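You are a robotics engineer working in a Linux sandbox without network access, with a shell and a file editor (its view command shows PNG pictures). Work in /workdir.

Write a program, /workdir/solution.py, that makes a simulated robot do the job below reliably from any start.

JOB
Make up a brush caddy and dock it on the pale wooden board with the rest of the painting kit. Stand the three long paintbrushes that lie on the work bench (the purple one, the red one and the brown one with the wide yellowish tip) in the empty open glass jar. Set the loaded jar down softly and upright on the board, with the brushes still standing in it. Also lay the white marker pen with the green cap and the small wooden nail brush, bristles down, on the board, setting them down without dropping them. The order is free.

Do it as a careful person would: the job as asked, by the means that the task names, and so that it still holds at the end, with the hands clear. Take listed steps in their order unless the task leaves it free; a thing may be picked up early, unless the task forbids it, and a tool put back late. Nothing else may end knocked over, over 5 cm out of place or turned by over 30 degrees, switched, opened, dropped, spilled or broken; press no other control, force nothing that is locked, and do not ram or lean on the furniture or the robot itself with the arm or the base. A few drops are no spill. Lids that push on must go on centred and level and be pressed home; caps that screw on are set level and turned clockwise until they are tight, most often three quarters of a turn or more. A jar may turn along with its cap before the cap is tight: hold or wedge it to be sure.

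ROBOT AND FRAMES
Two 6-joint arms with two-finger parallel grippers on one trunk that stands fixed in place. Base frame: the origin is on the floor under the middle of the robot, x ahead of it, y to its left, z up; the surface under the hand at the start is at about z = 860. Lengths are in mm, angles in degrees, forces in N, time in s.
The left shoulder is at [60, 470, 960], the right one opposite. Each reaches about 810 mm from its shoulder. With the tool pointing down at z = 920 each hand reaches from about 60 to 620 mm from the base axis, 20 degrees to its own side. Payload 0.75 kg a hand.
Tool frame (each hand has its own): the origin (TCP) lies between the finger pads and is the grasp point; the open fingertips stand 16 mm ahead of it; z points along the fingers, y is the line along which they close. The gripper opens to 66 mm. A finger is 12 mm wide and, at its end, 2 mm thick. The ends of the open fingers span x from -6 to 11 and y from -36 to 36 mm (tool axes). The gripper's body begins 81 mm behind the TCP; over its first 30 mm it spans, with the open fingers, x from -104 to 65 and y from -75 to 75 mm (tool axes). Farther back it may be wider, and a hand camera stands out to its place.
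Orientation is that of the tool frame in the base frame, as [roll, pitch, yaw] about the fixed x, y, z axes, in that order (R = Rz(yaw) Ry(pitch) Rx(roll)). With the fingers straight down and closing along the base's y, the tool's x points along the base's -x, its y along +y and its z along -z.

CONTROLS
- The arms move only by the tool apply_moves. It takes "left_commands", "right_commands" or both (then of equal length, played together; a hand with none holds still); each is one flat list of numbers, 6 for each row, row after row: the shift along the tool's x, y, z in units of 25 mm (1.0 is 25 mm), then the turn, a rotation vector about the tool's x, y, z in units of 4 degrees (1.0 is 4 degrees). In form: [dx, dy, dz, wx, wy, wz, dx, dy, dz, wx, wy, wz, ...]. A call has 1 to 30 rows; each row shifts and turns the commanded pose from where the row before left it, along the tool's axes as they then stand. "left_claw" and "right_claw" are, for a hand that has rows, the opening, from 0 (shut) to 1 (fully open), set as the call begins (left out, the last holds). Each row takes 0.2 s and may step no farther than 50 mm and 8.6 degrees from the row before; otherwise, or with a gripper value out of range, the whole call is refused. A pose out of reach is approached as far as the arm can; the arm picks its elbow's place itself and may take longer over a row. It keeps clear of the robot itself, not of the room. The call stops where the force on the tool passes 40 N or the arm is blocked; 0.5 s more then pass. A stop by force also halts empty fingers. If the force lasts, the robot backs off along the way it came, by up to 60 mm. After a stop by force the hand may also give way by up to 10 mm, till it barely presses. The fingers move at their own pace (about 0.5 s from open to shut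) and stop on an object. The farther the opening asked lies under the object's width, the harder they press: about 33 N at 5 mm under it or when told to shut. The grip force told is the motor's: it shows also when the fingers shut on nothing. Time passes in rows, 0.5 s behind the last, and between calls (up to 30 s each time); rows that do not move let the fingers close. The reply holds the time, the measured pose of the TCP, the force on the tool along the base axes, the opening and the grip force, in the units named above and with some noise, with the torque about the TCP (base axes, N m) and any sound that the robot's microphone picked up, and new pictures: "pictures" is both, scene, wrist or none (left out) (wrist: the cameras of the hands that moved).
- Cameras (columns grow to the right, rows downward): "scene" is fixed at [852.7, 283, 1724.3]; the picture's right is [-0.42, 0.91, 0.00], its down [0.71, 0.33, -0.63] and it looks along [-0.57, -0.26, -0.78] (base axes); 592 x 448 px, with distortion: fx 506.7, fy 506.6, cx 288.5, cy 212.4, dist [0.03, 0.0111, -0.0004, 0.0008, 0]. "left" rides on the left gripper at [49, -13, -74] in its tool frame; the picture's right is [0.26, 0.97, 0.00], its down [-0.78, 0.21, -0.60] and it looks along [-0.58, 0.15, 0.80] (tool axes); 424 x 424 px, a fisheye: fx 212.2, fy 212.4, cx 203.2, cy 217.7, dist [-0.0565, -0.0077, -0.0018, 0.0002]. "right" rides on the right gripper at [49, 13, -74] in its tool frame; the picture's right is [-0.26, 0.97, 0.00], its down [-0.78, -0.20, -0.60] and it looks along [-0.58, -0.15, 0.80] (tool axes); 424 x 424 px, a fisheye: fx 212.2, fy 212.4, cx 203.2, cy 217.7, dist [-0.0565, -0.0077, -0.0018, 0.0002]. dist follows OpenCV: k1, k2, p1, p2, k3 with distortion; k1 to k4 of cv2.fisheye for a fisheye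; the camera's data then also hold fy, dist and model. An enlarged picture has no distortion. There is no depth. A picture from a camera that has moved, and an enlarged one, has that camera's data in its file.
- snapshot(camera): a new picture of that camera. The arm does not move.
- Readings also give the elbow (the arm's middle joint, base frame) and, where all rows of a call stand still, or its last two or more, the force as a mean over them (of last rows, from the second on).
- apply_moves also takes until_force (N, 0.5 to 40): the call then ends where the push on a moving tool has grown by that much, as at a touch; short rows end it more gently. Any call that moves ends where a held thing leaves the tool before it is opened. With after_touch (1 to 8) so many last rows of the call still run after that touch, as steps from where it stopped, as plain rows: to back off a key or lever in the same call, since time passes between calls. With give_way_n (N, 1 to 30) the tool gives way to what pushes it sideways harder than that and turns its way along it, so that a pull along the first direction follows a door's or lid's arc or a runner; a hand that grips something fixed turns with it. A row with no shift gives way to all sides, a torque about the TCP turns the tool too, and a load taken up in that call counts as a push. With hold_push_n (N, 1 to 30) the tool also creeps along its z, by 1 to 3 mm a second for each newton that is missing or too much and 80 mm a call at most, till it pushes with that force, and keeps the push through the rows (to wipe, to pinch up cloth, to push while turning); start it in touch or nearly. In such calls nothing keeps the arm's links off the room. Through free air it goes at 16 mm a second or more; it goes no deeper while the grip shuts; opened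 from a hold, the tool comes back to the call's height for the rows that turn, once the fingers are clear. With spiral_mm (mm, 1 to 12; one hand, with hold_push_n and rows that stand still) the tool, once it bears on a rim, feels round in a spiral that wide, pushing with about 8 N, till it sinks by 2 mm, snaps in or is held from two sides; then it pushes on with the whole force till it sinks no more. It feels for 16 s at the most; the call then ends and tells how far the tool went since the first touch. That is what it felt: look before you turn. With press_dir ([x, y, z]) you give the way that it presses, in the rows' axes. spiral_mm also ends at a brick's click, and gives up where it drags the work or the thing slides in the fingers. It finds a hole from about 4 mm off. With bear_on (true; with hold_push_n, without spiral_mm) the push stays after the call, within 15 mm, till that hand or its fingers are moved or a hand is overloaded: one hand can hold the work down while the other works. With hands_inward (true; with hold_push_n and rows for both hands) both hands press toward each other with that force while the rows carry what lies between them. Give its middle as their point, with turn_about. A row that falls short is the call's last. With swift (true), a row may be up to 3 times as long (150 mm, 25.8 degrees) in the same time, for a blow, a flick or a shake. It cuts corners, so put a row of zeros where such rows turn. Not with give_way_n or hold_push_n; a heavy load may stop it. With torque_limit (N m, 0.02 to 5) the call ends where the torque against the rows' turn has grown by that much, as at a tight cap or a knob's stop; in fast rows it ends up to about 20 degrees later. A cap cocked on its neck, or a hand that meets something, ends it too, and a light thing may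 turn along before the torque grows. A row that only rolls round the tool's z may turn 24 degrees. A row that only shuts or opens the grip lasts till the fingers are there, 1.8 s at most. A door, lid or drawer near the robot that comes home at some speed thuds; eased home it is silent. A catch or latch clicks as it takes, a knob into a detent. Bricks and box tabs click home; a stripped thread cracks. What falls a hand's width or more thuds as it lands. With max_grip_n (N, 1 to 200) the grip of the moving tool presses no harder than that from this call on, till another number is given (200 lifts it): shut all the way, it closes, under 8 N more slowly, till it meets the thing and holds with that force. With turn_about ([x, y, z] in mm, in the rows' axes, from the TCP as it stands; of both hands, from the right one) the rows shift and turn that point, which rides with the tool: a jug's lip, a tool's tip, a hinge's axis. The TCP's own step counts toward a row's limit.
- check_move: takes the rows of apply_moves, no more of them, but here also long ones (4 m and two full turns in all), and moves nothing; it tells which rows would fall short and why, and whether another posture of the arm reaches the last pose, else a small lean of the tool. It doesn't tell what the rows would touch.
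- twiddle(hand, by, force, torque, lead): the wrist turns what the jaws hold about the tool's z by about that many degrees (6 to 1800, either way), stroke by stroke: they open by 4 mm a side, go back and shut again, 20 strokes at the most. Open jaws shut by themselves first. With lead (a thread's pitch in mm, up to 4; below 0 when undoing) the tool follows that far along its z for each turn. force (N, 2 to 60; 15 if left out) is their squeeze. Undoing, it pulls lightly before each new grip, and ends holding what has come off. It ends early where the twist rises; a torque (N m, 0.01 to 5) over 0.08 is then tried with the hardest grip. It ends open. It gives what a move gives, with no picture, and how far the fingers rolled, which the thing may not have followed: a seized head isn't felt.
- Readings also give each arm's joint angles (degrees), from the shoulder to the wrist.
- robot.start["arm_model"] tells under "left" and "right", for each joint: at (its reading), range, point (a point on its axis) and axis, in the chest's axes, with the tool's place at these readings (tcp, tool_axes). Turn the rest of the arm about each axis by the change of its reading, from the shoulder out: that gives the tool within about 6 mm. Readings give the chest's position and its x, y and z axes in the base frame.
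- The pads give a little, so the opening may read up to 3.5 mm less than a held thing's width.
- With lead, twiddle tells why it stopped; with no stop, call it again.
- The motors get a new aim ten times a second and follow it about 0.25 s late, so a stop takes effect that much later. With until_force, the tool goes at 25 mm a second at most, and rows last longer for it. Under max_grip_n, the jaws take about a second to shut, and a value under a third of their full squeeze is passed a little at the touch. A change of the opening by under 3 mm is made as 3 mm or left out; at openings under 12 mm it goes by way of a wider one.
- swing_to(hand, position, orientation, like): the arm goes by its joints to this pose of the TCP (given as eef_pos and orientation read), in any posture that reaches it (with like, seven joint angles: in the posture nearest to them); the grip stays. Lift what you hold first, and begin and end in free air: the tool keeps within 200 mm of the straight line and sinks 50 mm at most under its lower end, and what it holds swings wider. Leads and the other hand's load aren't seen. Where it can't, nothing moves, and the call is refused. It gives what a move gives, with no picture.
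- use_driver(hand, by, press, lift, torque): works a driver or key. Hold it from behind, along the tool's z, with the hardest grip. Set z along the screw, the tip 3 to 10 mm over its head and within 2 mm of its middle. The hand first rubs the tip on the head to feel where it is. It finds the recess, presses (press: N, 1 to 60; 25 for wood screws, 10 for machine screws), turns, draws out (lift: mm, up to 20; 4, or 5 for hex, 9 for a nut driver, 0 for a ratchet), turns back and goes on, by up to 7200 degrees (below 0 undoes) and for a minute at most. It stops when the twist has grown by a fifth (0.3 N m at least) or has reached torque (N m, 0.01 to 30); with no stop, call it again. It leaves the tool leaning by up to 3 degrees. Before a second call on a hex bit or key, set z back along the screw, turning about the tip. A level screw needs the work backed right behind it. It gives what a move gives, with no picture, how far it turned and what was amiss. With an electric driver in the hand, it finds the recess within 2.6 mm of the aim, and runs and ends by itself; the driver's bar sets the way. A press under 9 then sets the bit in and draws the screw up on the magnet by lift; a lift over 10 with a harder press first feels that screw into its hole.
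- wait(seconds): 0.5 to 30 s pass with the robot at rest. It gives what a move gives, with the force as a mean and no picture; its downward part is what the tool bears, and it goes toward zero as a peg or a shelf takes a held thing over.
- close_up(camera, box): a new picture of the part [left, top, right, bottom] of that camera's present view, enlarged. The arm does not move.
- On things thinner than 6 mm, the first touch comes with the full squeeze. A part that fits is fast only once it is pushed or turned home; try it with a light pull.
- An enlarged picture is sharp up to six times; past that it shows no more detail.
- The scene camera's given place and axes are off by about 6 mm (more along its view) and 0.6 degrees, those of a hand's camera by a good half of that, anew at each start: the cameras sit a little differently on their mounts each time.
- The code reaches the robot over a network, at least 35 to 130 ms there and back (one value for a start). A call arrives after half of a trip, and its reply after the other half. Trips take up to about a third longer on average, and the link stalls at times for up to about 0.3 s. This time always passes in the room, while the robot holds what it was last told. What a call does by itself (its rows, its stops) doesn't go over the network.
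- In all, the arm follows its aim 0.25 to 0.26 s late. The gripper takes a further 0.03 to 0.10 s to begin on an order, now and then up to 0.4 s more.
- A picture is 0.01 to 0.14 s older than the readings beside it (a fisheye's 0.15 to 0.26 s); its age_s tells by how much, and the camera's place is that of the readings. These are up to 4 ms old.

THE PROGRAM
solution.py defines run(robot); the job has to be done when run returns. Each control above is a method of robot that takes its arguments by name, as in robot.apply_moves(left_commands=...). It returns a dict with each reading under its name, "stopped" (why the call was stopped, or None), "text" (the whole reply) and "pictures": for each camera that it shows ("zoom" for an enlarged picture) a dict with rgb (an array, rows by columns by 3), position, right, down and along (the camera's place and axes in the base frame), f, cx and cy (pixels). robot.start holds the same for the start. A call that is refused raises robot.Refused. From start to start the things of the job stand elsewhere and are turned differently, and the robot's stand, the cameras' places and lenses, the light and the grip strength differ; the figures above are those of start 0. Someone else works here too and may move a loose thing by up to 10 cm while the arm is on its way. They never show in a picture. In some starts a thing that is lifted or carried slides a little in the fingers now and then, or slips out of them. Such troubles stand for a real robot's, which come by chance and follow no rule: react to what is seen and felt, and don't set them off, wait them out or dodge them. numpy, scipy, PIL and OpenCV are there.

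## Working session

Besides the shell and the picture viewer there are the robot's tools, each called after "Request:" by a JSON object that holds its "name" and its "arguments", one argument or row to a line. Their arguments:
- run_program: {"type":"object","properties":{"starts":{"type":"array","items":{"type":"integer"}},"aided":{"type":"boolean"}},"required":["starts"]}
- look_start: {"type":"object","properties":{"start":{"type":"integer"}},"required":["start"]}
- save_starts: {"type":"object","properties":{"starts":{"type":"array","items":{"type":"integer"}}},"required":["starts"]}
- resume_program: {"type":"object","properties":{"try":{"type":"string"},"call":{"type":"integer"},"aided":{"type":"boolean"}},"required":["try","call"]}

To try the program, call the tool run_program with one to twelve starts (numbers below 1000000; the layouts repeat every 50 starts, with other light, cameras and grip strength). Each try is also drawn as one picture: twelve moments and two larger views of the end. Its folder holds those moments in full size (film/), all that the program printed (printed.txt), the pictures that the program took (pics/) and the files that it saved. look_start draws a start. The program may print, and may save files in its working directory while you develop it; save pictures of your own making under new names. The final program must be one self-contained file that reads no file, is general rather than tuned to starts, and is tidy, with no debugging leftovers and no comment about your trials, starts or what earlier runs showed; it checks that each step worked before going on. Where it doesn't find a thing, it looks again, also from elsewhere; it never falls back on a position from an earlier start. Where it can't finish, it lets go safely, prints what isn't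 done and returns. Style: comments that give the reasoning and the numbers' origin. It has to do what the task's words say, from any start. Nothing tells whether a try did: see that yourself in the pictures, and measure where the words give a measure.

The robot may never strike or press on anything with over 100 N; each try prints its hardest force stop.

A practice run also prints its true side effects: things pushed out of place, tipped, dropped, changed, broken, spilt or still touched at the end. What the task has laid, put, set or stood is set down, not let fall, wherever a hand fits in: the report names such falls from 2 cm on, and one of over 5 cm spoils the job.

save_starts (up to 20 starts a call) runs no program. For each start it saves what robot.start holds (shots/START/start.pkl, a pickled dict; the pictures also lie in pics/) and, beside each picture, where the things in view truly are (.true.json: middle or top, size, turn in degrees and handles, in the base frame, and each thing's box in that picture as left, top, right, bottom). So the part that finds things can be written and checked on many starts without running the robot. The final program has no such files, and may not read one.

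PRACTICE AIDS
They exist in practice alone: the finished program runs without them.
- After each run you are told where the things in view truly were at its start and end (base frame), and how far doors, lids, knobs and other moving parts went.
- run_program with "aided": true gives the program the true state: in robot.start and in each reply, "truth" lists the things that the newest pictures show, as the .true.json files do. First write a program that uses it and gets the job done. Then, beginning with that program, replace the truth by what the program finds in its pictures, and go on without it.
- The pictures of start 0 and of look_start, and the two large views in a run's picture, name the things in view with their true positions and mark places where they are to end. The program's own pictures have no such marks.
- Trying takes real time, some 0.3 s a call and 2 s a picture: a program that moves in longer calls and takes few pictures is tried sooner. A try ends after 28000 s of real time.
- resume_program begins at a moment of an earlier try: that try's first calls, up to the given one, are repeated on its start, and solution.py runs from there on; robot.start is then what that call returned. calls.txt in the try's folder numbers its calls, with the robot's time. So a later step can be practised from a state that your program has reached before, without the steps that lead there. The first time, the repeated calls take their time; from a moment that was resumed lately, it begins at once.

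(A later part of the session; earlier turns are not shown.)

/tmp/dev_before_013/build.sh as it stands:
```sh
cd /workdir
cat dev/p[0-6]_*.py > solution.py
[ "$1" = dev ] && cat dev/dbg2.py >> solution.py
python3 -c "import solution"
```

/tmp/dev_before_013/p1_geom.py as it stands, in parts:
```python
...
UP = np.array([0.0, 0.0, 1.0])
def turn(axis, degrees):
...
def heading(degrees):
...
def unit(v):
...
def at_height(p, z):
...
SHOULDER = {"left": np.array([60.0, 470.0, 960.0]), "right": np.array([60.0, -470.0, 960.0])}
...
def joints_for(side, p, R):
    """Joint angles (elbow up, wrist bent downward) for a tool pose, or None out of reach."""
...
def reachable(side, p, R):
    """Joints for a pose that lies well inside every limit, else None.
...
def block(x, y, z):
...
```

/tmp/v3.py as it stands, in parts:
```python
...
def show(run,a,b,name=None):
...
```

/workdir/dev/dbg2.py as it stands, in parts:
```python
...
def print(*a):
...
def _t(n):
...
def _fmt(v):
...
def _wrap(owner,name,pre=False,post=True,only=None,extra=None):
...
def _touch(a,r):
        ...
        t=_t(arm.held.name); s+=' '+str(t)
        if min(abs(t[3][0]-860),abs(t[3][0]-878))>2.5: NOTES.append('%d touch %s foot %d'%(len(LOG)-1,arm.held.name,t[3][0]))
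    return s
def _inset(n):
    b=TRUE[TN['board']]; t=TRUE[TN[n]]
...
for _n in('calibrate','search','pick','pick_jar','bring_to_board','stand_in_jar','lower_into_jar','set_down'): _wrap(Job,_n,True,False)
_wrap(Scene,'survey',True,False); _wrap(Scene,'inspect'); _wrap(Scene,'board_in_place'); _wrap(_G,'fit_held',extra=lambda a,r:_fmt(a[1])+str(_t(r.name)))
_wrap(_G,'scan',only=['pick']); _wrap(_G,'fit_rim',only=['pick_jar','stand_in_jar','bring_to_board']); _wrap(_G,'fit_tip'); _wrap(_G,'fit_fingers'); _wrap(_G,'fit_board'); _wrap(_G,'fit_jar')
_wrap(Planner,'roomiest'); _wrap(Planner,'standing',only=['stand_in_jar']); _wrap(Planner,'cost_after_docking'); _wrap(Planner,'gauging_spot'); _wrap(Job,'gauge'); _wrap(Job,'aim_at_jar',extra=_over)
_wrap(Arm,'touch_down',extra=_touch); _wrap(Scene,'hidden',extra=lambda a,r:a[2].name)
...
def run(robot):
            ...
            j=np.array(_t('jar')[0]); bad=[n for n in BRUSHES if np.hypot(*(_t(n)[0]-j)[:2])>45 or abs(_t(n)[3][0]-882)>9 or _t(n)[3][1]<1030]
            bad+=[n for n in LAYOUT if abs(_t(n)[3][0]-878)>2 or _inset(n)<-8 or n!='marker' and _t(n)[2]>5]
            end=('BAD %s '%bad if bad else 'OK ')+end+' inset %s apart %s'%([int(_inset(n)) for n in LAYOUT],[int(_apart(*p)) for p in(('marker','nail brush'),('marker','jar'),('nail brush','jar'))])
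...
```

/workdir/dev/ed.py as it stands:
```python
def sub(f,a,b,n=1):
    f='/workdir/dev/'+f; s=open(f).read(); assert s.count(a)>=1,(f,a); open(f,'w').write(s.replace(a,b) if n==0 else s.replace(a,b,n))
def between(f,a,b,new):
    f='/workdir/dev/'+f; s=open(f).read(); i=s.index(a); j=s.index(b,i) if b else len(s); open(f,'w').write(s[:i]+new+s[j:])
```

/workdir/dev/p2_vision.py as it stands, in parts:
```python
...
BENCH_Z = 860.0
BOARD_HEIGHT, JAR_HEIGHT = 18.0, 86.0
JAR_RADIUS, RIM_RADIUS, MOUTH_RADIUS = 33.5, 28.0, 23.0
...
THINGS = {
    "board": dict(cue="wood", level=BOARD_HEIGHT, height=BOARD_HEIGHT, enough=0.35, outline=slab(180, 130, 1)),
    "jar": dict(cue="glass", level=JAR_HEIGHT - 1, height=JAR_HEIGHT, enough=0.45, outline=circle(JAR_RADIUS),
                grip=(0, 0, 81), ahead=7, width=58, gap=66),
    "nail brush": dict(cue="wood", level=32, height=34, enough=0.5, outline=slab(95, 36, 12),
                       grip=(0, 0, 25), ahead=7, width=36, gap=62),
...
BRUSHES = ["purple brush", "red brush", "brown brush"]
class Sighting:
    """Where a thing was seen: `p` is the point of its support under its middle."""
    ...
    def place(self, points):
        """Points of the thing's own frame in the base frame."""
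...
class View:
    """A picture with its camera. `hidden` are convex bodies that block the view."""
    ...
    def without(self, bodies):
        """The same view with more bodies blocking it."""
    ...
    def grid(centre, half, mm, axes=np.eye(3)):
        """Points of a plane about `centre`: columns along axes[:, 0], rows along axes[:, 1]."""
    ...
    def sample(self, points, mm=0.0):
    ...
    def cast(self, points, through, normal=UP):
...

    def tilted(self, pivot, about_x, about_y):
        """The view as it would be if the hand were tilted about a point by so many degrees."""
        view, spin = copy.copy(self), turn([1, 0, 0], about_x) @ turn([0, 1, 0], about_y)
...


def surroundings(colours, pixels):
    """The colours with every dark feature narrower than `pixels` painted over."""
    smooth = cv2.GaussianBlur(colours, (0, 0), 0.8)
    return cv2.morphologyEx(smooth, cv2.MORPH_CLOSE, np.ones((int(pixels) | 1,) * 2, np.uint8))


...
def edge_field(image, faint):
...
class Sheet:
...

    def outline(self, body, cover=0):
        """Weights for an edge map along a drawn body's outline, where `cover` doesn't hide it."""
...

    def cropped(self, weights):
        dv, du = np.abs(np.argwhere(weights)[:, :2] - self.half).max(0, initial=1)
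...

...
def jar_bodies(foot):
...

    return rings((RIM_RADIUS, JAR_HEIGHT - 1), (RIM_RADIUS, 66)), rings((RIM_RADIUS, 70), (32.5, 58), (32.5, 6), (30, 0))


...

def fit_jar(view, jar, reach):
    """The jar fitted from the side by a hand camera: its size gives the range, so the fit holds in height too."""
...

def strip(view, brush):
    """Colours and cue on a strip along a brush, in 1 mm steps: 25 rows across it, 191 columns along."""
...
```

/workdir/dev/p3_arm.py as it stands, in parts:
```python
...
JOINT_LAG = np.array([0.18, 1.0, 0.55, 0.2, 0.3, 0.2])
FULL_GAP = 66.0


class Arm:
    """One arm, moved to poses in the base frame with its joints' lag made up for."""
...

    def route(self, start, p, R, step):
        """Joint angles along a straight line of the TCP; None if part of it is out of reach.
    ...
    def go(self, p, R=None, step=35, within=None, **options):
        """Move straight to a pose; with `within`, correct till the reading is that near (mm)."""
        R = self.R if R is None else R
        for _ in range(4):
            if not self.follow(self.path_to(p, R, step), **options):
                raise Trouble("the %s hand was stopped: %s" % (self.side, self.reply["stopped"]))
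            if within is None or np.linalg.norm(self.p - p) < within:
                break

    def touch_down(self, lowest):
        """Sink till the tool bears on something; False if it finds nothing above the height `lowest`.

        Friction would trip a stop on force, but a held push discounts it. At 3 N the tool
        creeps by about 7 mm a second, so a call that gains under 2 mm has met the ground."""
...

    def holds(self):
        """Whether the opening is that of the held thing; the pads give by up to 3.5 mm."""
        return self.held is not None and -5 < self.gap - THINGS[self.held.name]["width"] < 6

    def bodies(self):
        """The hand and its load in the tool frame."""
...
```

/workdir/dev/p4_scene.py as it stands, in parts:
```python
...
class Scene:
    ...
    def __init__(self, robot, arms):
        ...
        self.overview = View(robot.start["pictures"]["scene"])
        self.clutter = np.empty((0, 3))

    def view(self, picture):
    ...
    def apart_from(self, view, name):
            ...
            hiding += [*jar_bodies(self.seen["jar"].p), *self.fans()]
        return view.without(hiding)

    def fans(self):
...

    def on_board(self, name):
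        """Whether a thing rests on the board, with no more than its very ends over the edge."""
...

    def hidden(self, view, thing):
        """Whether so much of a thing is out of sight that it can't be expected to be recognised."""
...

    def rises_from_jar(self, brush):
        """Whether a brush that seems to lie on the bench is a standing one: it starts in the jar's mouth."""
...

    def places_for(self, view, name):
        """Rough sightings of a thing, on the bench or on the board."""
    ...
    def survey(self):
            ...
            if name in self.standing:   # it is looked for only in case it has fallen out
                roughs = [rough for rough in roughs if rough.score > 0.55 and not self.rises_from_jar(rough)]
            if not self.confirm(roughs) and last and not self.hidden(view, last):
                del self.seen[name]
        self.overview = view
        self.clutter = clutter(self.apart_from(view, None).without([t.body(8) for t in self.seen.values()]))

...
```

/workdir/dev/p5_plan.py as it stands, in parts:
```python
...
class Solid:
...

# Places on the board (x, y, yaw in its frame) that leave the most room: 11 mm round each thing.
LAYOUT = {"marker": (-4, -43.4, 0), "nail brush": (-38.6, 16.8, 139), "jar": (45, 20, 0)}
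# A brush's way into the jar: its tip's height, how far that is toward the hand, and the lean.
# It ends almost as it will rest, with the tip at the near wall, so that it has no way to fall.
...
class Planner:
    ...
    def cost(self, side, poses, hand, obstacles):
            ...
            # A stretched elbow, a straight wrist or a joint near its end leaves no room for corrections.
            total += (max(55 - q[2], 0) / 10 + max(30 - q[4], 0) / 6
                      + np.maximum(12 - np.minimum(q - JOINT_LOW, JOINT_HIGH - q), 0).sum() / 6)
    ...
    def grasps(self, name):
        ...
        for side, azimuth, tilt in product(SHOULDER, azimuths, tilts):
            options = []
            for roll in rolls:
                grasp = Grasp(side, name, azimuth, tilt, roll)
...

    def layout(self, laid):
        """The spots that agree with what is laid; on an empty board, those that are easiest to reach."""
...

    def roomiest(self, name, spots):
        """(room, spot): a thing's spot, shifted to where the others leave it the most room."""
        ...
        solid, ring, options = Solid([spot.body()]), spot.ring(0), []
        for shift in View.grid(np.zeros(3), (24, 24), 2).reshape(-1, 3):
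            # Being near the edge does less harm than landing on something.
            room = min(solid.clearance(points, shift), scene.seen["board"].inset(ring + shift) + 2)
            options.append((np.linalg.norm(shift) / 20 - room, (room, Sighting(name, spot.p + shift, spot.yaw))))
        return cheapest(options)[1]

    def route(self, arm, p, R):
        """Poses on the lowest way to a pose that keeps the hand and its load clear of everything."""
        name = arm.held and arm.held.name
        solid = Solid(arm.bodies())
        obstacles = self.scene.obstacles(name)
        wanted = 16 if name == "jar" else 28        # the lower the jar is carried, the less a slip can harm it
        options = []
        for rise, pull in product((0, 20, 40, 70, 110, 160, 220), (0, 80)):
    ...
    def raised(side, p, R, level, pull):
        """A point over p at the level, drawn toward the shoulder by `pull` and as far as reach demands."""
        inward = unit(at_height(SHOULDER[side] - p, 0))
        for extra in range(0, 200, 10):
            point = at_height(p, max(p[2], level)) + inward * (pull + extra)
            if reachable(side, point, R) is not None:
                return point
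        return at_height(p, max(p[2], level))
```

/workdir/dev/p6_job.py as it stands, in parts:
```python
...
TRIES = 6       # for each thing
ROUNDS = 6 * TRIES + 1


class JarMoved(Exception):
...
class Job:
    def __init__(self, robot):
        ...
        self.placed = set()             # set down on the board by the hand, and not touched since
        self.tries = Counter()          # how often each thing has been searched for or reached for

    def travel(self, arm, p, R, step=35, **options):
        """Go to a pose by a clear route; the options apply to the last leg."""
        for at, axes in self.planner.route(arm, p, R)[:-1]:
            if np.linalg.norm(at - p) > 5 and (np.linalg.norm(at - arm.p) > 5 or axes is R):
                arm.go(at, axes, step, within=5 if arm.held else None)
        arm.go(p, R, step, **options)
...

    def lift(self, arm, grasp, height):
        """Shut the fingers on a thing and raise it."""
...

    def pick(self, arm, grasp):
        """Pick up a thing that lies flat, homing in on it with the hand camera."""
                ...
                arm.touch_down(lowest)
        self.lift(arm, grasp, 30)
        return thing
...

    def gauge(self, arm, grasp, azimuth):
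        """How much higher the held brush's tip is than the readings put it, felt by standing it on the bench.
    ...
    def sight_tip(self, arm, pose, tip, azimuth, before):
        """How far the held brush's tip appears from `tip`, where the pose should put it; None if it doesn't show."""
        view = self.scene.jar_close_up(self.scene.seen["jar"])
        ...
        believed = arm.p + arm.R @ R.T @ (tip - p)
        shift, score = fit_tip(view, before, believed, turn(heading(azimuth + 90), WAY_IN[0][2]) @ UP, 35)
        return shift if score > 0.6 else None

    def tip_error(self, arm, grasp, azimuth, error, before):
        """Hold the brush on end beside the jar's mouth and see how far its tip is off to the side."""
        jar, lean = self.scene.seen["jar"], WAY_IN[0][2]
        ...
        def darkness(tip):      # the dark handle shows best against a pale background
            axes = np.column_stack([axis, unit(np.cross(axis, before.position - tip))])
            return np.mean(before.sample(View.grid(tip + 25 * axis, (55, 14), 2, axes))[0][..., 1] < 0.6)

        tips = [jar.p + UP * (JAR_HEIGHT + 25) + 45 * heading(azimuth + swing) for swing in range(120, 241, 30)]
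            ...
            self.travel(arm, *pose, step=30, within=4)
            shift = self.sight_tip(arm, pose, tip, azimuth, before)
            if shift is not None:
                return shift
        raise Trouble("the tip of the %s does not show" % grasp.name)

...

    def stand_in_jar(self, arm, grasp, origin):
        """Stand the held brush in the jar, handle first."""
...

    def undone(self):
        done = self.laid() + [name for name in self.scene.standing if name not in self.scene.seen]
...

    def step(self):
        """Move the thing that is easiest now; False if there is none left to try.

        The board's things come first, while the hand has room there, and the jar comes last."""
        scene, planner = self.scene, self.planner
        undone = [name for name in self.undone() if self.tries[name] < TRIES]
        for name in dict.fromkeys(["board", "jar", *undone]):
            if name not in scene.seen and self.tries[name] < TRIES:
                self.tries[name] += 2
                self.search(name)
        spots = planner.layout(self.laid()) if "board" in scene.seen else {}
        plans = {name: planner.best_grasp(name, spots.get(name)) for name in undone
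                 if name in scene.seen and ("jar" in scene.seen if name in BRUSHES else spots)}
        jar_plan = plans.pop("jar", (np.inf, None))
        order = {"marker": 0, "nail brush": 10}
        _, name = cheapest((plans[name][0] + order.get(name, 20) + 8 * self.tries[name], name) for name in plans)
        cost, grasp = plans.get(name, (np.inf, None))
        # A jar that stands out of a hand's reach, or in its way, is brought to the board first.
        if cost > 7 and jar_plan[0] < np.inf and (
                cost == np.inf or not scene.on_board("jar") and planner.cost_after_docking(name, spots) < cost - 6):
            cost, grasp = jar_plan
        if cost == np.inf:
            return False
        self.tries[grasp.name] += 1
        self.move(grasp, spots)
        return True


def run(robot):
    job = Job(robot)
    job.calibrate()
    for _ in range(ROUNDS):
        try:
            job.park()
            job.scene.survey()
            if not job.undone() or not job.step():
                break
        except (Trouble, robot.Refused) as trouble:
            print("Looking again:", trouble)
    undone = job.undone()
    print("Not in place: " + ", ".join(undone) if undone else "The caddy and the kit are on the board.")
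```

```bash
cd /workdir; cp -r dev /tmp/dev_before_015; cat > /tmp/e1.py <<'E'
exec(open('/workdir/dev/ed.py').read())
# ---- vision
sub('p2_vision.py','rings((RIM_RADIUS, 70), (32.5, 58), (32.5, 6), (30, 0))','rings((RIM_RADIUS, 69), (33, 56), (33, 8), (29.5, 1))')
between('p2_vision.py','\n    def tilted(','\n\ndef surroundings','')
between('p2_vision.py','def fit_jar(','def strip(','''def fit_jar(view, jar, ray, reach):
    """The jar fitted from the side by a hand camera, anywhere along `ray` and up to `reach` off it."""
    ahead = unit(at_height(jar.p - view.position, 0))
    sheet = Sheet(view, jar.p + UP * 40, 120, 0.8, np.column_stack([np.cross(UP, ahead), UP, ahead]))
    neck = jar.p + UP * 80
    stencils, poses = [], list(product(range(-26, 27, 2), (-4, 0, 4)))
    for along, roll in poses:       # the hand may be rolled by some degrees more than it reads
        bodies = (neck + ray * along + (body - neck) @ turn(ahead, roll).T for body in jar_bodies(jar.p))
        stencils.append(sheet.outline(sheet.draw(*bodies)))
    scores, which = sheet.scores(stencils, reach, lambda points: edge_map(view, points, sheet.mm))
    at, shift = sheet.peak(scores)
    return Sighting("jar", jar.p + ray * poses[which[at]][0] + shift, 0, scores[at])


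''')
between('p2_vision.py','    def outline(self, body, cover=0):','    def cropped','''    def outline(self, body):
        """Weights for an edge map along a drawn body's outline."""
        field = edge_field(body, 0.25)
        return self.cropped(field / max(np.linalg.norm(field, axis=-1).sum(), 1))

''')
# ---- arm
between('p3_arm.py','        for _ in range(4):\n            if not self.follow','    def touch_down','''        for _ in range(4):
            if self.follow(self.path_to(p, R, step), **options):
                if within is None or np.linalg.norm(self.p - p) < within:
                    break
            elif self.q[2] > STRETCHED or self.held and not self.holds():
                break
        if self.reply["stopped"]:
            raise Trouble("the %s hand was stopped: %s" % (self.side, self.reply["stopped"]))

''')
sub('p3_arm.py','''correct till the reading is that near (mm)."""''','''correct till the reading is that near (mm).

        A stop by force means contact, unless the arm is so stretched that friction may have caused it."""''')
sub('p3_arm.py','FULL_GAP = 66.0\n','''FULL_GAP = 66.0
# The elbow's friction reads as 26 N at the tool at this angle of the elbow, and as 40 N at half of it.
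STRETCHED = 60
''')
between('p3_arm.py','    def holds(self):','    def bodies','''    def holds(self):
        """Whether the thing that was gripped still keeps the fingers apart."""
        return self.held is not None and self.gap > 0.5 * THINGS[self.held.name]["width"]

''')
# ---- scene
sub('p4_scene.py','''        self.clutter = np.empty((0, 3))
''','''        self.untouched = None           # the bench as the first survey showed it
        self.clutter = np.empty((0, 3))
''')
sub('p4_scene.py','''        return view.without(hiding)
''','''        if name in BRUSHES and "board" in self.seen:    # a shaded side of the board is a brown streak
            corners = self.seen["board"].place([(90, 65), (-90, 65), (-90, -65), (90, -65)])
            post = block((-3, 3), (-3, 3), (0, BOARD_HEIGHT))
            hiding += [np.vstack([a + post, b + post]) for a, b in zip(corners, np.roll(corners, 1, axis=0))]
        return view.without(hiding)
''')
between('p4_scene.py','    def on_board(','    def hidden(','''    def on_board(self, name, overhang=np.inf):
        """Whether a thing rests on the board, with no more than `overhang` over its edge."""
        thing, board = self.seen.get(name), self.seen.get("board")
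        return bool(thing and board and thing.p[2] > BENCH_Z and board.inset(thing.ring(0)) > -overhang)

    def change(self, view, before, thing):
        """The share of a thing's outline that is in sight and looks different from an earlier view."""
        ring = thing.ring(THINGS[thing.name]["level"], 0.95)[:, None]
        return np.mean(change_map(self.apart_from(view, thing.name), before, ring) > 0.7)

    def changed(self, view, thing):
        return self.change(view, self.overview, thing) > 0.08

''')
between('p4_scene.py','    def rises_from_jar','    def places_for','''    def has_fallen(self, view, brush):
        """Whether a streak is a brush that has left the jar: it is new, and it doesn't start in the jar's mouth."""
        if "jar" in self.seen:
            mouth = self.seen["jar"].p + UP * JAR_HEIGHT
            line = view.cast(brush.place([(x, 0, 5) for x in range(-160, 161, 5)]), mouth)
            if np.linalg.norm(line - mouth, axis=1).min() < MOUTH_RADIUS:
                return False
        return brush.score > 0.55 and self.change(view, self.untouched, brush) > 0.25

    def board_moved(self):
        """Whether what the arm leaves in sight of the board fits clearly better somewhere else.

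        With half of it hidden, a shift by 50 mm still makes a difference of 0.15 or more."""
        board, view = self.seen["board"], self.apart_from(self.snapshot(), "board")
        here, anywhere = (scan(view, "board", board.p, reach, [board.yaw], 2)[0].score for reach in (6, 110))
        return anywhere > here + 0.12

''')
sub('p4_scene.py','if rough.score > 0.55 and not self.rises_from_jar(rough)]','if self.has_fallen(view, rough)]')
sub('p4_scene.py','        self.overview = view\n        self.clutter','        self.overview, self.untouched = view, self.untouched or view\n        self.clutter')
# ---- plan
between('p5_plan.py','# Places on the board',"# A brush's way",'''# Places on the board (x, y, yaw in its frame) that leave 15 mm or more between the things.
LAYOUT = {"marker": (0, -43, 0), "nail brush": (-43, 23, 142), "jar": (47, 22, 0)}
# Missing toward the edge does less harm than landing on something, by about so many mm.
EDGE_SLACK = {"marker": 2, "nail brush": 11, "jar": 5}
''')
sub('p5_plan.py','(max(55 - q[2], 0) / 10 + max(30','(crowding(q[2], STRETCHED) * 1.5 + max(30')
between('p5_plan.py','        for shift in View.grid(np.zeros(3), (24, 24)','    def route(','''        for shift in View.grid(np.zeros(3), (24, 24), 2).reshape(-1, 3):
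            inset = scene.seen["board"].inset(ring + shift)
            room = min(solid.clearance(points, shift), inset + EDGE_SLACK[name] * (inset > 1))
            options.append((np.linalg.norm(shift) / 20 - room, (room, Sighting(name, spot.p + shift, spot.yaw))))
        return cheapest(options)[1]

    def in_the_way(self, laid, spots):
        """If too little room is left for a thing that is still to come, the laid one that is farthest off its spot."""
        if laid and any(self.roomiest(name, spots)[0] < 8 for name in LAYOUT if not self.scene.on_board(name)):
            return max(laid, key=lambda name: np.linalg.norm(self.scene.seen[name].p - spots[name].p))
        return None

''')
between('p5_plan.py','        inward = unit(','        return at_height(p, max(p[2], level))\n','''        inward = unit(at_height(SHOULDER[side] - p, 0))
        for extra in range(0, 200, 10):
            point = at_height(p, max(p[2], level)) + inward * (pull + extra)
            q = reachable(side, point, R)
            if q is not None and q[2] > min(45, joints_for(side, p, R)[2] - 2):
                return point
''')
sub('p5_plan.py','''        options = []
        for rise, pull in product((0, 20, 40''','''        if joints_for(arm.side, p, R) is None:
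            raise Trouble("the %s hand cannot reach %s" % (arm.side, np.round(p)))
        options = []
        for rise, pull in product((0, 20, 40''')
# ---- job
sub('p6_job.py','''reached for

    def travel''','''reached for
        self.origin = None              # where the held thing was seen before it was picked up
        self.offset = np.zeros(3)       # where the arm found it, less that

    def travel''')
sub('p6_job.py','within=5 if arm.held else None','within=8 if arm.held else None')
between('p6_job.py','    def lift(','    def pick(','''    def lift(self, arm, grasp, found, height):
        """Shut the fingers on a thing and raise it."""
        name = grasp.name
        arm.grip(0)
        if not -7 < arm.gap - THINGS[name]["width"] < 6:    # the pads give by up to 3.5 mm
            gap = arm.gap
            arm.grip(THINGS[name]["gap"])
            arm.go(arm.p - arm.R[:, 2] * 50, step=10)
            raise Trouble("the fingers did not get the %s (opening %.0f mm)" % (name, gap))
        arm.held, self.origin = grasp, self.scene.seen.pop(name)
        self.offset = found.p - self.origin.p
        self.scene.standing.pop(name, None)
        self.placed.discard(name)
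        arm.go(arm.p + UP * height, step=8, within=4)
        if not arm.holds():
            raise Trouble("the %s has left the fingers" % name)

''')
between('p6_job.py','        self.lift(arm, grasp, 30)','    def gauge(','''        self.lift(arm, grasp, thing, 30)

    def pick_jar(self, arm, grasp):
        """Take the jar by its neck, which the fingers clear by 4 mm a side.

        The fixed camera shows how far the fingers are off across its line of sight, the hand camera along it."""
        scene, jar = self.scene, self.scene.seen["jar"]
        before = scene.jar_close_up(jar)
        self.travel(arm, *self.planner.before_jar(grasp, jar), gap=FULL_GAP, within=3, look="wrist")
        view = scene.jar_close_up(jar)
        shift, score = fit_fingers(view, before, arm.p, arm.R, arm.gap, 26)
        rough, reach = (Sighting("jar", jar.p - shift), 6) if score > 0.5 else (jar, 22)
        found = fit_jar(arm.view(), rough, unit(arm.p - view.position), reach)
        if found.score < 0.27 or not self.jar_in_place(view):
            raise Trouble("the jar is not where it was")
        p, R = grasp.at(found)
        arm.go(p + 40 * heading(grasp.azimuth), R, step=10, within=2)
        arm.go(p, R, step=6, within=2.5)
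        self.lift(arm, grasp, found, 18)

    def set_down(self, arm, grasp, spot, offset):
        """Lower the held thing till it bears, open just enough to free it, and draw back."""
        name = grasp.name
        p, R = grasp.at(spot)
        p = p + offset
        arm.go(p + UP * 20, R, step=6, within=2.5)
        arm.go(p + UP * 14, R, step=3)
        if not arm.touch_down(p[2] - 35) or not arm.holds():
            raise Trouble("the %s did not come to rest" % name)
        arm.grip(min(THINGS[name]["width"] + 12, FULL_GAP))
        arm.held = None
        self.scene.seen[name] = spot
        self.scene.standing.pop(name, None)
        if name == "jar":
            self.scene.standing = {brush: azimuth + spot.yaw for brush, azimuth in self.scene.standing.items()}
            spot.yaw = 0.0
        arm.go(arm.p - R[:, 2] * 60, R, step=10)

    def over_origin(self, arm):
        """Bring the held thing back to just above where it came from."""
        p, R = arm.held.at(self.origin, 25)
        self.travel(arm, p + self.offset, R, step=12 if arm.held.name == "jar" else 25)

    def put_back(self):
        """Empty the hands after a step that went wrong."""
        for arm in self.arms.values():
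            if arm.holds():
                self.over_origin(arm)
                self.set_down(arm, arm.held, self.origin, self.offset)
            elif arm.held:
                arm.grip(THINGS[arm.held.name]["gap"])
                arm.held = None

    def laid(self):
        return [name for name in LAYOUT if name in self.placed and self.scene.on_board(name, overhang=3)]

    def bring_to_board(self, arm, grasp, spots):
        """Set the held thing down on the board, which is checked once more from just above it."""
        name, scene = grasp.name, self.scene
        # The arm errs as it did at the pick only if the hand has neither gone far nor turned much since.
        offset = self.offset * (name == "jar" or self.origin.p[2] > BENCH_Z)
        for _ in range(3):
            cost, way = self.planner.setting(grasp, self.planner.roomiest(name, spots)[1])
            if cost == np.inf:
                break
            hold, spot = way
            p, R = hold.at(spot, 25)
            self.travel(arm, p + offset, R, step=12 if name == "jar" else 20, within=4)
            if not scene.board_moved():
                self.set_down(arm, hold, spot, offset)
                self.placed.add(name)
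                return
            self.over_origin(arm)
            scene.survey()
            if "board" not in scene.seen:
                break
            spots = self.planner.layout(self.laid())
        raise Trouble("the %s cannot be brought to the board" % name)

''')
sub('p6_job.py','''where the pose should put it; None if it doesn't show."""''','''where the pose should put it, and the score."""''')
sub('p6_job.py','''        shift, score = fit_tip(view, before, believed, turn(heading(azimuth + 90), WAY_IN[0][2]) @ UP, 35)
        return shift if score > 0.6 else None
''','''        return fit_tip(view, before, believed, turn(heading(azimuth + 90), WAY_IN[0][2]) @ UP, 35)
''')
sub('p6_job.py','''            return np.mean(before.sample(View.grid(tip + 25 * axis, (55, 14), 2, axes))[0][..., 1] < 0.6)
''','''            colours, seen = before.sample(View.grid(tip + 25 * axis, (55, 14), 2, axes))
            return np.mean((colours[..., 1] < 0.6) | ~seen)
''')
sub('p6_job.py','''            shift = self.sight_tip(arm, pose, tip, azimuth, before)
            if shift is not None:
                return shift
''','''            shift, score = self.sight_tip(arm, pose, tip, azimuth, before)
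            if score > 0.6:
                return shift, score
''')
sub('p6_job.py','''how far its tip is off to the side."""''','''how far its tip is off to the side, and how surely."""''')
between('p6_job.py','    def stand_in_jar(','    def undone(','''    def stand_in_jar(self, arm, grasp):
        """Stand the held brush in the jar, handle first."""
        name, scene = grasp.name, self.scene
        for _ in range(3):
            cost, azimuth = self.planner.standing(grasp)
            if cost == np.inf:
                break
            try:
                poses = self.aim_at_jar(arm, grasp, azimuth)
            except JarMoved:
                self.over_origin(arm)
                scene.survey()
                if "jar" in scene.seen:
                    continue
                break
            scene.standing[name] = azimuth  # from here on, even a slip would leave it in the jar
            self.placed.discard("jar")      # the jar is to be set down with all three in it
            self.lower_into_jar(arm, poses)
            return
        raise Trouble("the %s cannot be brought to the jar" % name)

    def aim_at_jar(self, arm, grasp, azimuth):
        """Bring the held brush's tip over the jar's mouth; gives the poses that lead in from there."""
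        scene, jar = self.scene, self.scene.seen["jar"]
        before = scene.unblocked(scene.jar_close_up(jar))
        error = UP * self.gauge(arm, grasp, azimuth)
        shift, surety = self.tip_error(arm, grasp, azimuth, error, before)
        # Each brush goes in beside those before it, not onto them.
        foot = jar.p + heading(azimuth + 90) * SIGN[arm.side] * 8 * min(len(scene.standing), 1)
        tips = [(foot + UP * height - heading(azimuth) * near, lean) for height, near, lean in WAY_IN]
        for _ in range(3):
            error = error + shift
            poses = [grasp.upright(tip - error, azimuth, lean) for tip, lean in tips]
            arm.go(*poses[0], step=15, within=3)
            shift, score = self.sight_tip(arm, poses[0], tips[0][0], azimuth, before)
            # Against another brush the tip may not show; a clear sighting just before has to do then.
            if score > 0.6 and np.linalg.norm(shift) < 5 or score <= 0.6 and surety > 0.85:
                return poses
            if score <= 0.6:
                break
            surety = score
        raise Trouble("the tip of the %s does not stay over the jar" % grasp.name)

    def lower_into_jar(self, arm, poses):
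        """Lower the brush till its tip is about 5 mm above the jar's floor, let go and draw back."""
        try:
            arm.go(*poses[1], step=10)
            arm.go(*poses[2], step=8)
            if arm.p[2] > poses[2][0][2] + 12:
                raise Trouble("the %s does not go into the jar" % arm.held.name)
        except Trouble:
            if arm.holds():
                for pose in poses[1::-1]:
                    arm.go(*pose, step=10)
                raise
        arm.grip(24)
        arm.held = None
        arm.go(arm.p - arm.R[:, 2] * 70, step=15)

    def move(self, grasp, spots):
        """Pick a thing up and bring it to its place."""
        arm = self.arms[grasp.side]
        if grasp.name == "jar":
            self.pick_jar(arm, grasp)
        else:
            self.pick(arm, grasp)
        if grasp.name in BRUSHES:
            self.stand_in_jar(arm, grasp)
        else:
            self.bring_to_board(arm, grasp, spots)

''')
between('p6_job.py','    def step(self):',None,'''    def step(self):
        """Look at the bench and move the thing that is easiest now; False if there is none left to try.

        The board's things come first, while the hand has room there, and the jar comes last."""
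        scene, planner = self.scene, self.planner
        self.put_back()
        self.park()
        scene.survey()
        for name in dict.fromkeys(["board", "jar", *self.undone()]):
            if name not in scene.seen and self.tries[name] < TRIES:
                self.tries[name] += 2
                self.search(name)
        spots = {}
        if "board" in scene.seen:
            laid = [name for name in LAYOUT if scene.on_board(name)]
            spots = planner.layout(laid)
            self.placed.discard(planner.in_the_way([name for name in laid if self.tries[name] < 3], spots))
        plans = {name: planner.best_grasp(name, spots.get(name)) for name in self.undone()
                 if self.tries[name] < TRIES and name in scene.seen and ("jar" in scene.seen if name in BRUSHES else spots)}
        plans = {name: plan for name, plan in plans.items() if plan[0] < TOO_TIGHT}
        jar_plan = plans.pop("jar", (np.inf, None))
        order = {"marker": 0, "nail brush": 10}
        _, name = cheapest((plans[name][0] + order.get(name, 20) + 8 * self.tries[name], name) for name in plans)
        cost, grasp = plans.get(name, (np.inf, None))
        # A jar that stands out of a hand's reach, or in its way, is brought to the board first.
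        if cost > 7 and jar_plan[0] < np.inf and (
                cost == np.inf or not scene.on_board("jar") and planner.cost_after_docking(name, spots) < cost - 6):
            cost, grasp = jar_plan
        if cost == np.inf:
            return False
        self.tries[grasp.name] += 1
        self.move(grasp, spots)
        return True


def run(robot):
    job = Job(robot)

    def attempt(action):
        """What the action returns, or True if it went wrong, so that the work goes on."""
        try:
            return action()
        except (Trouble, robot.Refused) as trouble:
            print("Looking again:", trouble)
            return True

    attempt(job.calibrate)
    for _ in range(ROUNDS):
        if not attempt(job.step):
            break
    attempt(job.put_back)
    attempt(job.park)
    undone = job.undone()
    print("Not in place: " + ", ".join(undone) if undone else "The caddy and the kit are on the board.")
''')
sub('p6_job.py','ROUNDS = 6 * TRIES + 1\n','ROUNDS = 6 * TRIES + 1\nTOO_TIGHT = 80  # a plan of this cost has the hand about a centimetre inside something\n')
# ---- logger
sub('dbg2.py',"_wrap(Scene,'board_in_place'); _wrap(_G,'fit_held',extra=lambda a,r:_fmt(a[1])+str(_t(r.name)))","_wrap(Scene,'board_moved'); _wrap(Planner,'in_the_way'); _wrap(Scene,'has_fallen',extra=lambda a,r:_fmt(a[2]))")
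sub('dbg2.py',"_wrap(Planner,'roomiest');","_wrap(Planner,'roomiest',only=['bring_to_board']);")
sub('dbg2.py',"_wrap(_G,'fit_board'); ","")
sub('dbg2.py',"if min(abs(t[3][0]-860),abs(t[3][0]-878))>2.5:","if min(abs(_foot(arm.held.name)-860),abs(_foot(arm.held.name)-878))>2.5:")
sub('dbg2.py',"def _inset(n):","def _foot(n): return _t(n)[0][2]-9 if n=='marker' else _t(n)[3][0]\ndef _inset(n):")
sub('dbg2.py',"abs(_t(n)[3][0]-878)>2 or _inset(n)<-8","abs(_foot(n)-878)>2 or _inset(n)<-6")
E
python3 /tmp/e1.py && sh dev/build.sh dev && (timeout 550 python3 /tmp/u1.py 0 20 > /tmp/o1.txt & timeout 550 python3 /tmp/u1.py 20 40 > /tmp/o2.txt; wait; cat /tmp/o1.txt /tmp/o2.txt | sed 's/  */ /g')
```

```text
0 mar 0.0 l t0 r0 r0 nai 1.0 r t-10 r0 r0 pur 0.0 l t15 r0 az0 red 0.0 l t15 r0 az0 bro 11.6 r t-10 r0 az40 jar 5.1 l t-55 r0 a20+-20 1795 1s
1 mar 3.5 l t0 r0 r0 nai 1.0 r t-10 r0 r0 pur 7.3 l t-5 r0 az-30 red 7.3 l t-5 r0 az-30 bro 0.1 r t15 r0 az0 jar 4.8 r t-55 r0 a-10+0 882 1s
2 mar 11.7 l t10 r15 r0 nai 0.0 r t0 r0 r0 pur 0.9 l t10 r0 az-10 red 0.6 l t15 r0 az-10 bro 11.2 r t-5 r-20 az0 jar 2.3 l t-45 r0 a-10+0 116 1s
3 mar 1.0 l t-10 r0 r0 nai 0.0 r t0 r0 r0 pur 0.0 l t15 r0 az0 red 0.0 l t15 r0 az0 bro 2.3 r t0 r0 az20 jar 2.7 l t-45 r0 a10+0 547 1s
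4 mar 12.8 l t0 r15 r0 nai 0.0 r t0 r0 r0 pur 0.0 l t15 r0 az0 red 0.0 l t15 r0 az0 bro 1.8 r t5 r0 az20 jar 2.4 l t-45 r0 a10+0 225 1s
5 mar 2.7 l t-20 r0 r0 nai 0.0 r t0 r0 r0 pur 2.7 l t15 r0 az-30 red 1.8 l t5 r0 az-20 bro 0.0 r t15 r0 az0 jar 5.3 r t-45 r0 a-10+0 781 1s
6 mar 3.3 l t0 r0 r0 nai 1.7 r t-10 r0 r0 pur 0.0 l t15 r0 az0 red 0.0 l t15 r0 az0 bro 4.9 r t0 r0 az30 jar 4.6 l t-55 r0 a10+0 2424 1s
7 mar 1.4 l t0 r0 r0 nai 1.3 r t-10 r0 r0 pur 1.4 l t15 r0 az-20 red 1.2 l t15 r0 az-20 bro 3.6 r t-5 r0 az0 jar 2.5 l t-45 r0 a-10+0 205 1s
8 mar 0.1 l t0 r0 r0 nai 4.6 r t-30 r0 r0 pur 0.5 l t10 r0 az0 red 0.0 l t15 r0 az0 bro 8.9 r t-10 r-10 az30 jar 5.5 l t-45 r0 a10+-20 62 1s
9 mar 0.0 l t0 r0 r0 nai 0.2 r t0 r0 r0 pur 0.0 l t15 r0 az0 red 0.0 l t15 r0 az0 bro 3.1 r t10 r0 az30 jar 4.6 l t-55 r0 a10+0 1780 2s
10 mar 3.0 l t-30 r0 r0 nai 0.0 r t0 r0 r0 pur 2.1 l t5 r0 az-20 red 2.1 l t5 r0 az-20 bro 0.0 r t15 r0 az0 jar 2.4 r t-45 r0 a-10+0 1331 2s
11 mar 4.6 l t-40 r0 r0 nai 0.0 r t0 r0 r0 pur 2.9 l t0 r0 az-20 red 2.9 l t0 r0 az-20 bro 3.8 r t0 r-10 az0 jar 4.6 r t-55 r0 a0+0 213 2s
12 mar 1.0 l t10 r0 r0 nai 0.5 r t0 r0 r0 pur 2.5 l t-5 r0 az0 red 0.1 l t15 r0 az0 bro 4.4 r t-5 r0 az30 jar 4.6 l t-55 r0 a10+0 2285 2s
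13 mar 1.0 l t-10 r0 r0 nai 9.2 r t-40 r0 r0 pur 11.1 l t-10 r-20 az0 red 0.4 l t15 r0 az-10 bro 8.6 r t-5 r0 az30 jar 5.8 l t-55 r0 a10+-20 2092 2s
14 mar 1.0 l t10 r0 r0 nai 0.0 r t0 r0 r0 pur 0.0 l t15 r0 az0 red 0.0 l t15 r0 az0 bro 15.6 r t-5 r0 az40 jar 5.1 l t-55 r0 a20+-20 1709 2s
15 mar 2.0 l t-20 r0 r0 nai 3.2 r t-20 r0 r0 pur 8.1 l t-5 r-10 az-20 red 5.1 l t-5 r0 az-20 bro 0.4 r t15 r0 az10 jar 5.3 r t-45 r0 a0+0 2459 1s
16 mar 0.2 l t0 r0 r0 nai 6.9 r t-30 r0 r0 pur 0.0 l t15 r0 az0 red 0.0 l t15 r0 az0 bro 0.8 r t15 r0 az20 jar 2.3 r t-45 r0 a10+0 362 1s
17 mar 0.0 l t0 r0 r0 nai 2.2 r t-20 r0 r0 pur 0.0 l t15 r0 az0 red 0.0 l t15 r0 az0 bro NONE jar 1.0 l t-45 r0 a0+0 1591 1s
18 mar 3.6 l t0 r0 r-15 nai 0.0 r t0 r0 r0 pur 0.8 l t15 r0 az-20 red 0.8 l t15 r0 az-20 bro 1.8 r t5 r0 az20 jar 5.1 l t-55 r0 a0+-20 538 2s
19 mar 1.0 l t-10 r0 r0 nai 0.0 r t0 r0 r0 pur 1.6 l t15 r0 az-30 red 1.6 l t15 r0 az-30 bro 0.5 r t10 r0 az0 jar 4.6 r t-55 r0 a-10+0 1212 1s
20 mar 8.8 l t30 r15 r0 nai 4.6 r t30 r0 r0 pur 9.6 l t-5 r0 az-30 red 8.7 l t-5 r0 az-30 bro 0.4 r t15 r0 az10 jar 4.7 r t-55 r0 a-10+0 219 1s
21 mar 1.4 l t0 r0 r0 nai 0.0 r t0 r0 r0 pur 0.8 l t15 r0 az-20 red 0.8 l t15 r0 az-20 bro 0.0 r t15 r0 az0 jar 2.3 l t-45 r0 a-10+0 807 1s
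22 mar 4.3 l t-20 r0 r0 nai 0.0 r t0 r0 r0 pur 0.8 l t15 r0 az-20 red 0.8 l t15 r0 az-20 bro 0.0 r t15 r0 az0 jar 2.3 l t-45 r0 a-10+0 1872 1s
23 mar 0.0 l t0 r0 r0 nai 1.1 r t-10 r0 r0 pur 0.8 l t15 r0 az-20 red 0.8 l t15 r0 az-20 bro 0.0 r t15 r0 az0 jar 2.3 l t-45 r0 a-10+0 478 1s
24 mar 2.2 l t20 r0 r0 nai 0.0 r t0 r0 r0 pur 0.5 l t15 r0 az-10 red 0.5 l t15 r0 az-10 bro 0.0 r t15 r0 az0 jar 2.3 r t-45 r0 a-10+0 1821 2s
25 mar 13.0 l t-10 r-15 r-30 nai 2.8 r t-20 r0 r0 pur 2.2 l t0 r0 az0 red 0.0 l t15 r0 az0 bro NONE jar 5.6 l t-35 r0 a0+0 2012 2s
26 mar 0.5 l t0 r0 r0 nai 0.0 r t0 r0 r0 pur 0.5 l t10 r0 az0 red 0.0 l t15 r0 az0 bro 8.0 r t-10 r-10 az10 jar 2.3 l t-45 r0 a10+0 1867 2s
27 mar 6.7 l t-40 r0 r0 nai 0.0 r t0 r0 r0 pur 1.2 l t5 r0 az0 red 0.1 l t15 r0 az0 bro 9.6 r t-10 r0 az30 jar 5.2 l t-55 r0 a10+-20 1743 1s
28 mar 4.3 l t10 r0 r0 nai 0.0 r t0 r0 r0 pur 0.4 l t15 r0 az-10 red 0.4 l t15 r0 az-10 bro 0.6 r t15 r0 az10 jar 2.6 l t-45 r0 a0+0 3 1s
29 mar 5.8 r t20 r-15 r0 nai 0.0 r t0 r0 r0 pur 0.7 l t15 r0 az-10 red 0.7 l t15 r0 az-10 bro 0.9 r t15 r0 az20 jar 4.6 r t-55 r0 a10+0 2574 1s
30 mar 0.0 l t0 r0 r0 nai 0.0 r t0 r0 r0 pur 1.0 l t5 r0 az0 red 0.0 l t15 r0 az0 bro 1.2 r t5 r0 az0 jar 1.0 l t-45 r0 a0+0 1262 1s
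31 mar 0.0 l t0 r0 r0 nai 0.0 r t0 r0 r0 pur 0.9 l t15 r0 az-20 red 0.9 l t15 r0 az-20 bro 0.8 r t15 r0 az10 jar 5.1 l t-45 r0 a-10+0 211 1s
32 mar 0.5 l t0 r0 r0 nai 0.0 r t0 r0 r0 pur 0.0 l t15 r0 az0 red 0.0 l t15 r0 az0 bro 0.4 r t15 r0 az10 jar 2.3 r t-45 r0 a10+0 1288 1s
33 mar 0.0 l t0 r0 r0 nai 0.0 r t0 r0 r0 pur 2.8 l t10 r-10 az0 red 0.0 l t15 r0 az0 bro 2.7 r t0 r0 az20 jar 2.3 l t-45 r0 a10+0 804 1s
34 mar 0.1 l t0 r0 r0 nai 2.0 r t20 r0 r0 pur 0.2 l t15 r0 az0 red 0.0 l t15 r0 az0 bro 2.6 r t5 r0 az30 jar 4.6 l t-55 r0 a10+0 1017 1s
35 mar 2.0 l t20 r0 r0 nai 0.0 r t0 r0 r0 pur 3.1 l t0 r0 az0 red 0.0 l t15 r0 az0 bro 1.8 r t5 r0 az20 jar 2.8 l t-45 r0 a10+-20 230 2s
36 mar 0.2 l t0 r0 r0 nai 3.1 r t-30 r0 r0 pur 0.0 l t15 r0 az0 red 0.0 l t15 r0 az0 bro 28.7 r t-15 r0 az40 jar 5.0 l t-45 r0 a20+0 1403 2s
37 mar 2.0 l t-20 r0 r0 nai 1.0 r t-10 r0 r0 pur 2.8 l t0 r0 az-20 red 2.8 l t0 r0 az-20 bro 0.0 r t15 r0 az0 jar 2.3 r t-45 r0 a-10+0 326 2s
38 mar 3.4 r t-30 r0 r0 nai 0.0 r t0 r0 r0 pur 4.1 l t15 r10 az0 red 0.0 l t15 r0 az0 bro 0.0 r t15 r0 az0 jar 1.0 r t-45 r0 a0+0 2007 2s
39 mar 0.0 l t0 r0 r0 nai 0.0 r t0 r0 r0 pur 0.0 l t15 r0 az0 red 0.0 l t15 r0 az0 bro NONE jar 1.1 l t-45 r0 a0+0 660 1s
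```

```bash
cd /workdir; cat > /tmp/e2.py <<'E'
exec(open('/workdir/dev/ed.py').read())
between('p5_plan.py','    def layout(','    def roomiest(','''    def layout(self):
        """The spots that agree with what is on the board, and of those the ones that are easiest to reach."""
        seen, options = self.scene.seen, []
        laid = [name for name in LAYOUT if self.scene.on_board(name)]
        for mirror in product((1, -1), repeat=2):
            spots = self.spots(mirror)
            cost = sum(np.linalg.norm(seen[name].p - spots[name].p) for name in laid)
            if len(laid) < 2:   # the board may overhang the near edge of the bench, so the heavy jar goes far from that
                cost += -spots["jar"].p[0] / 15 + sum(min(self.best_grasp(name, spots[name])[0], 50)
                                                      for name in LAYOUT if name in seen and name not in laid)
            options.append((cost, spots))
        return cheapest(options)[1]

''')
sub('p6_job.py','self.planner.layout(self.laid())','self.planner.layout()')
between('p6_job.py','            laid = [name for name in LAYOUT if scene.on_board(name)]','        plans = {name: planner','''            spots = planner.layout()
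            self.placed.discard(planner.in_the_way([name for name in self.laid() if self.tries[name] < 3], spots))
''')
E
python3 /tmp/e2.py; sed -i 's/layout(\[\])/layout()/' /tmp/u1.py; sh dev/build.sh dev; python3 -m pyflakes solution.py 2>/dev/null | head
```

```text
(no output)
```

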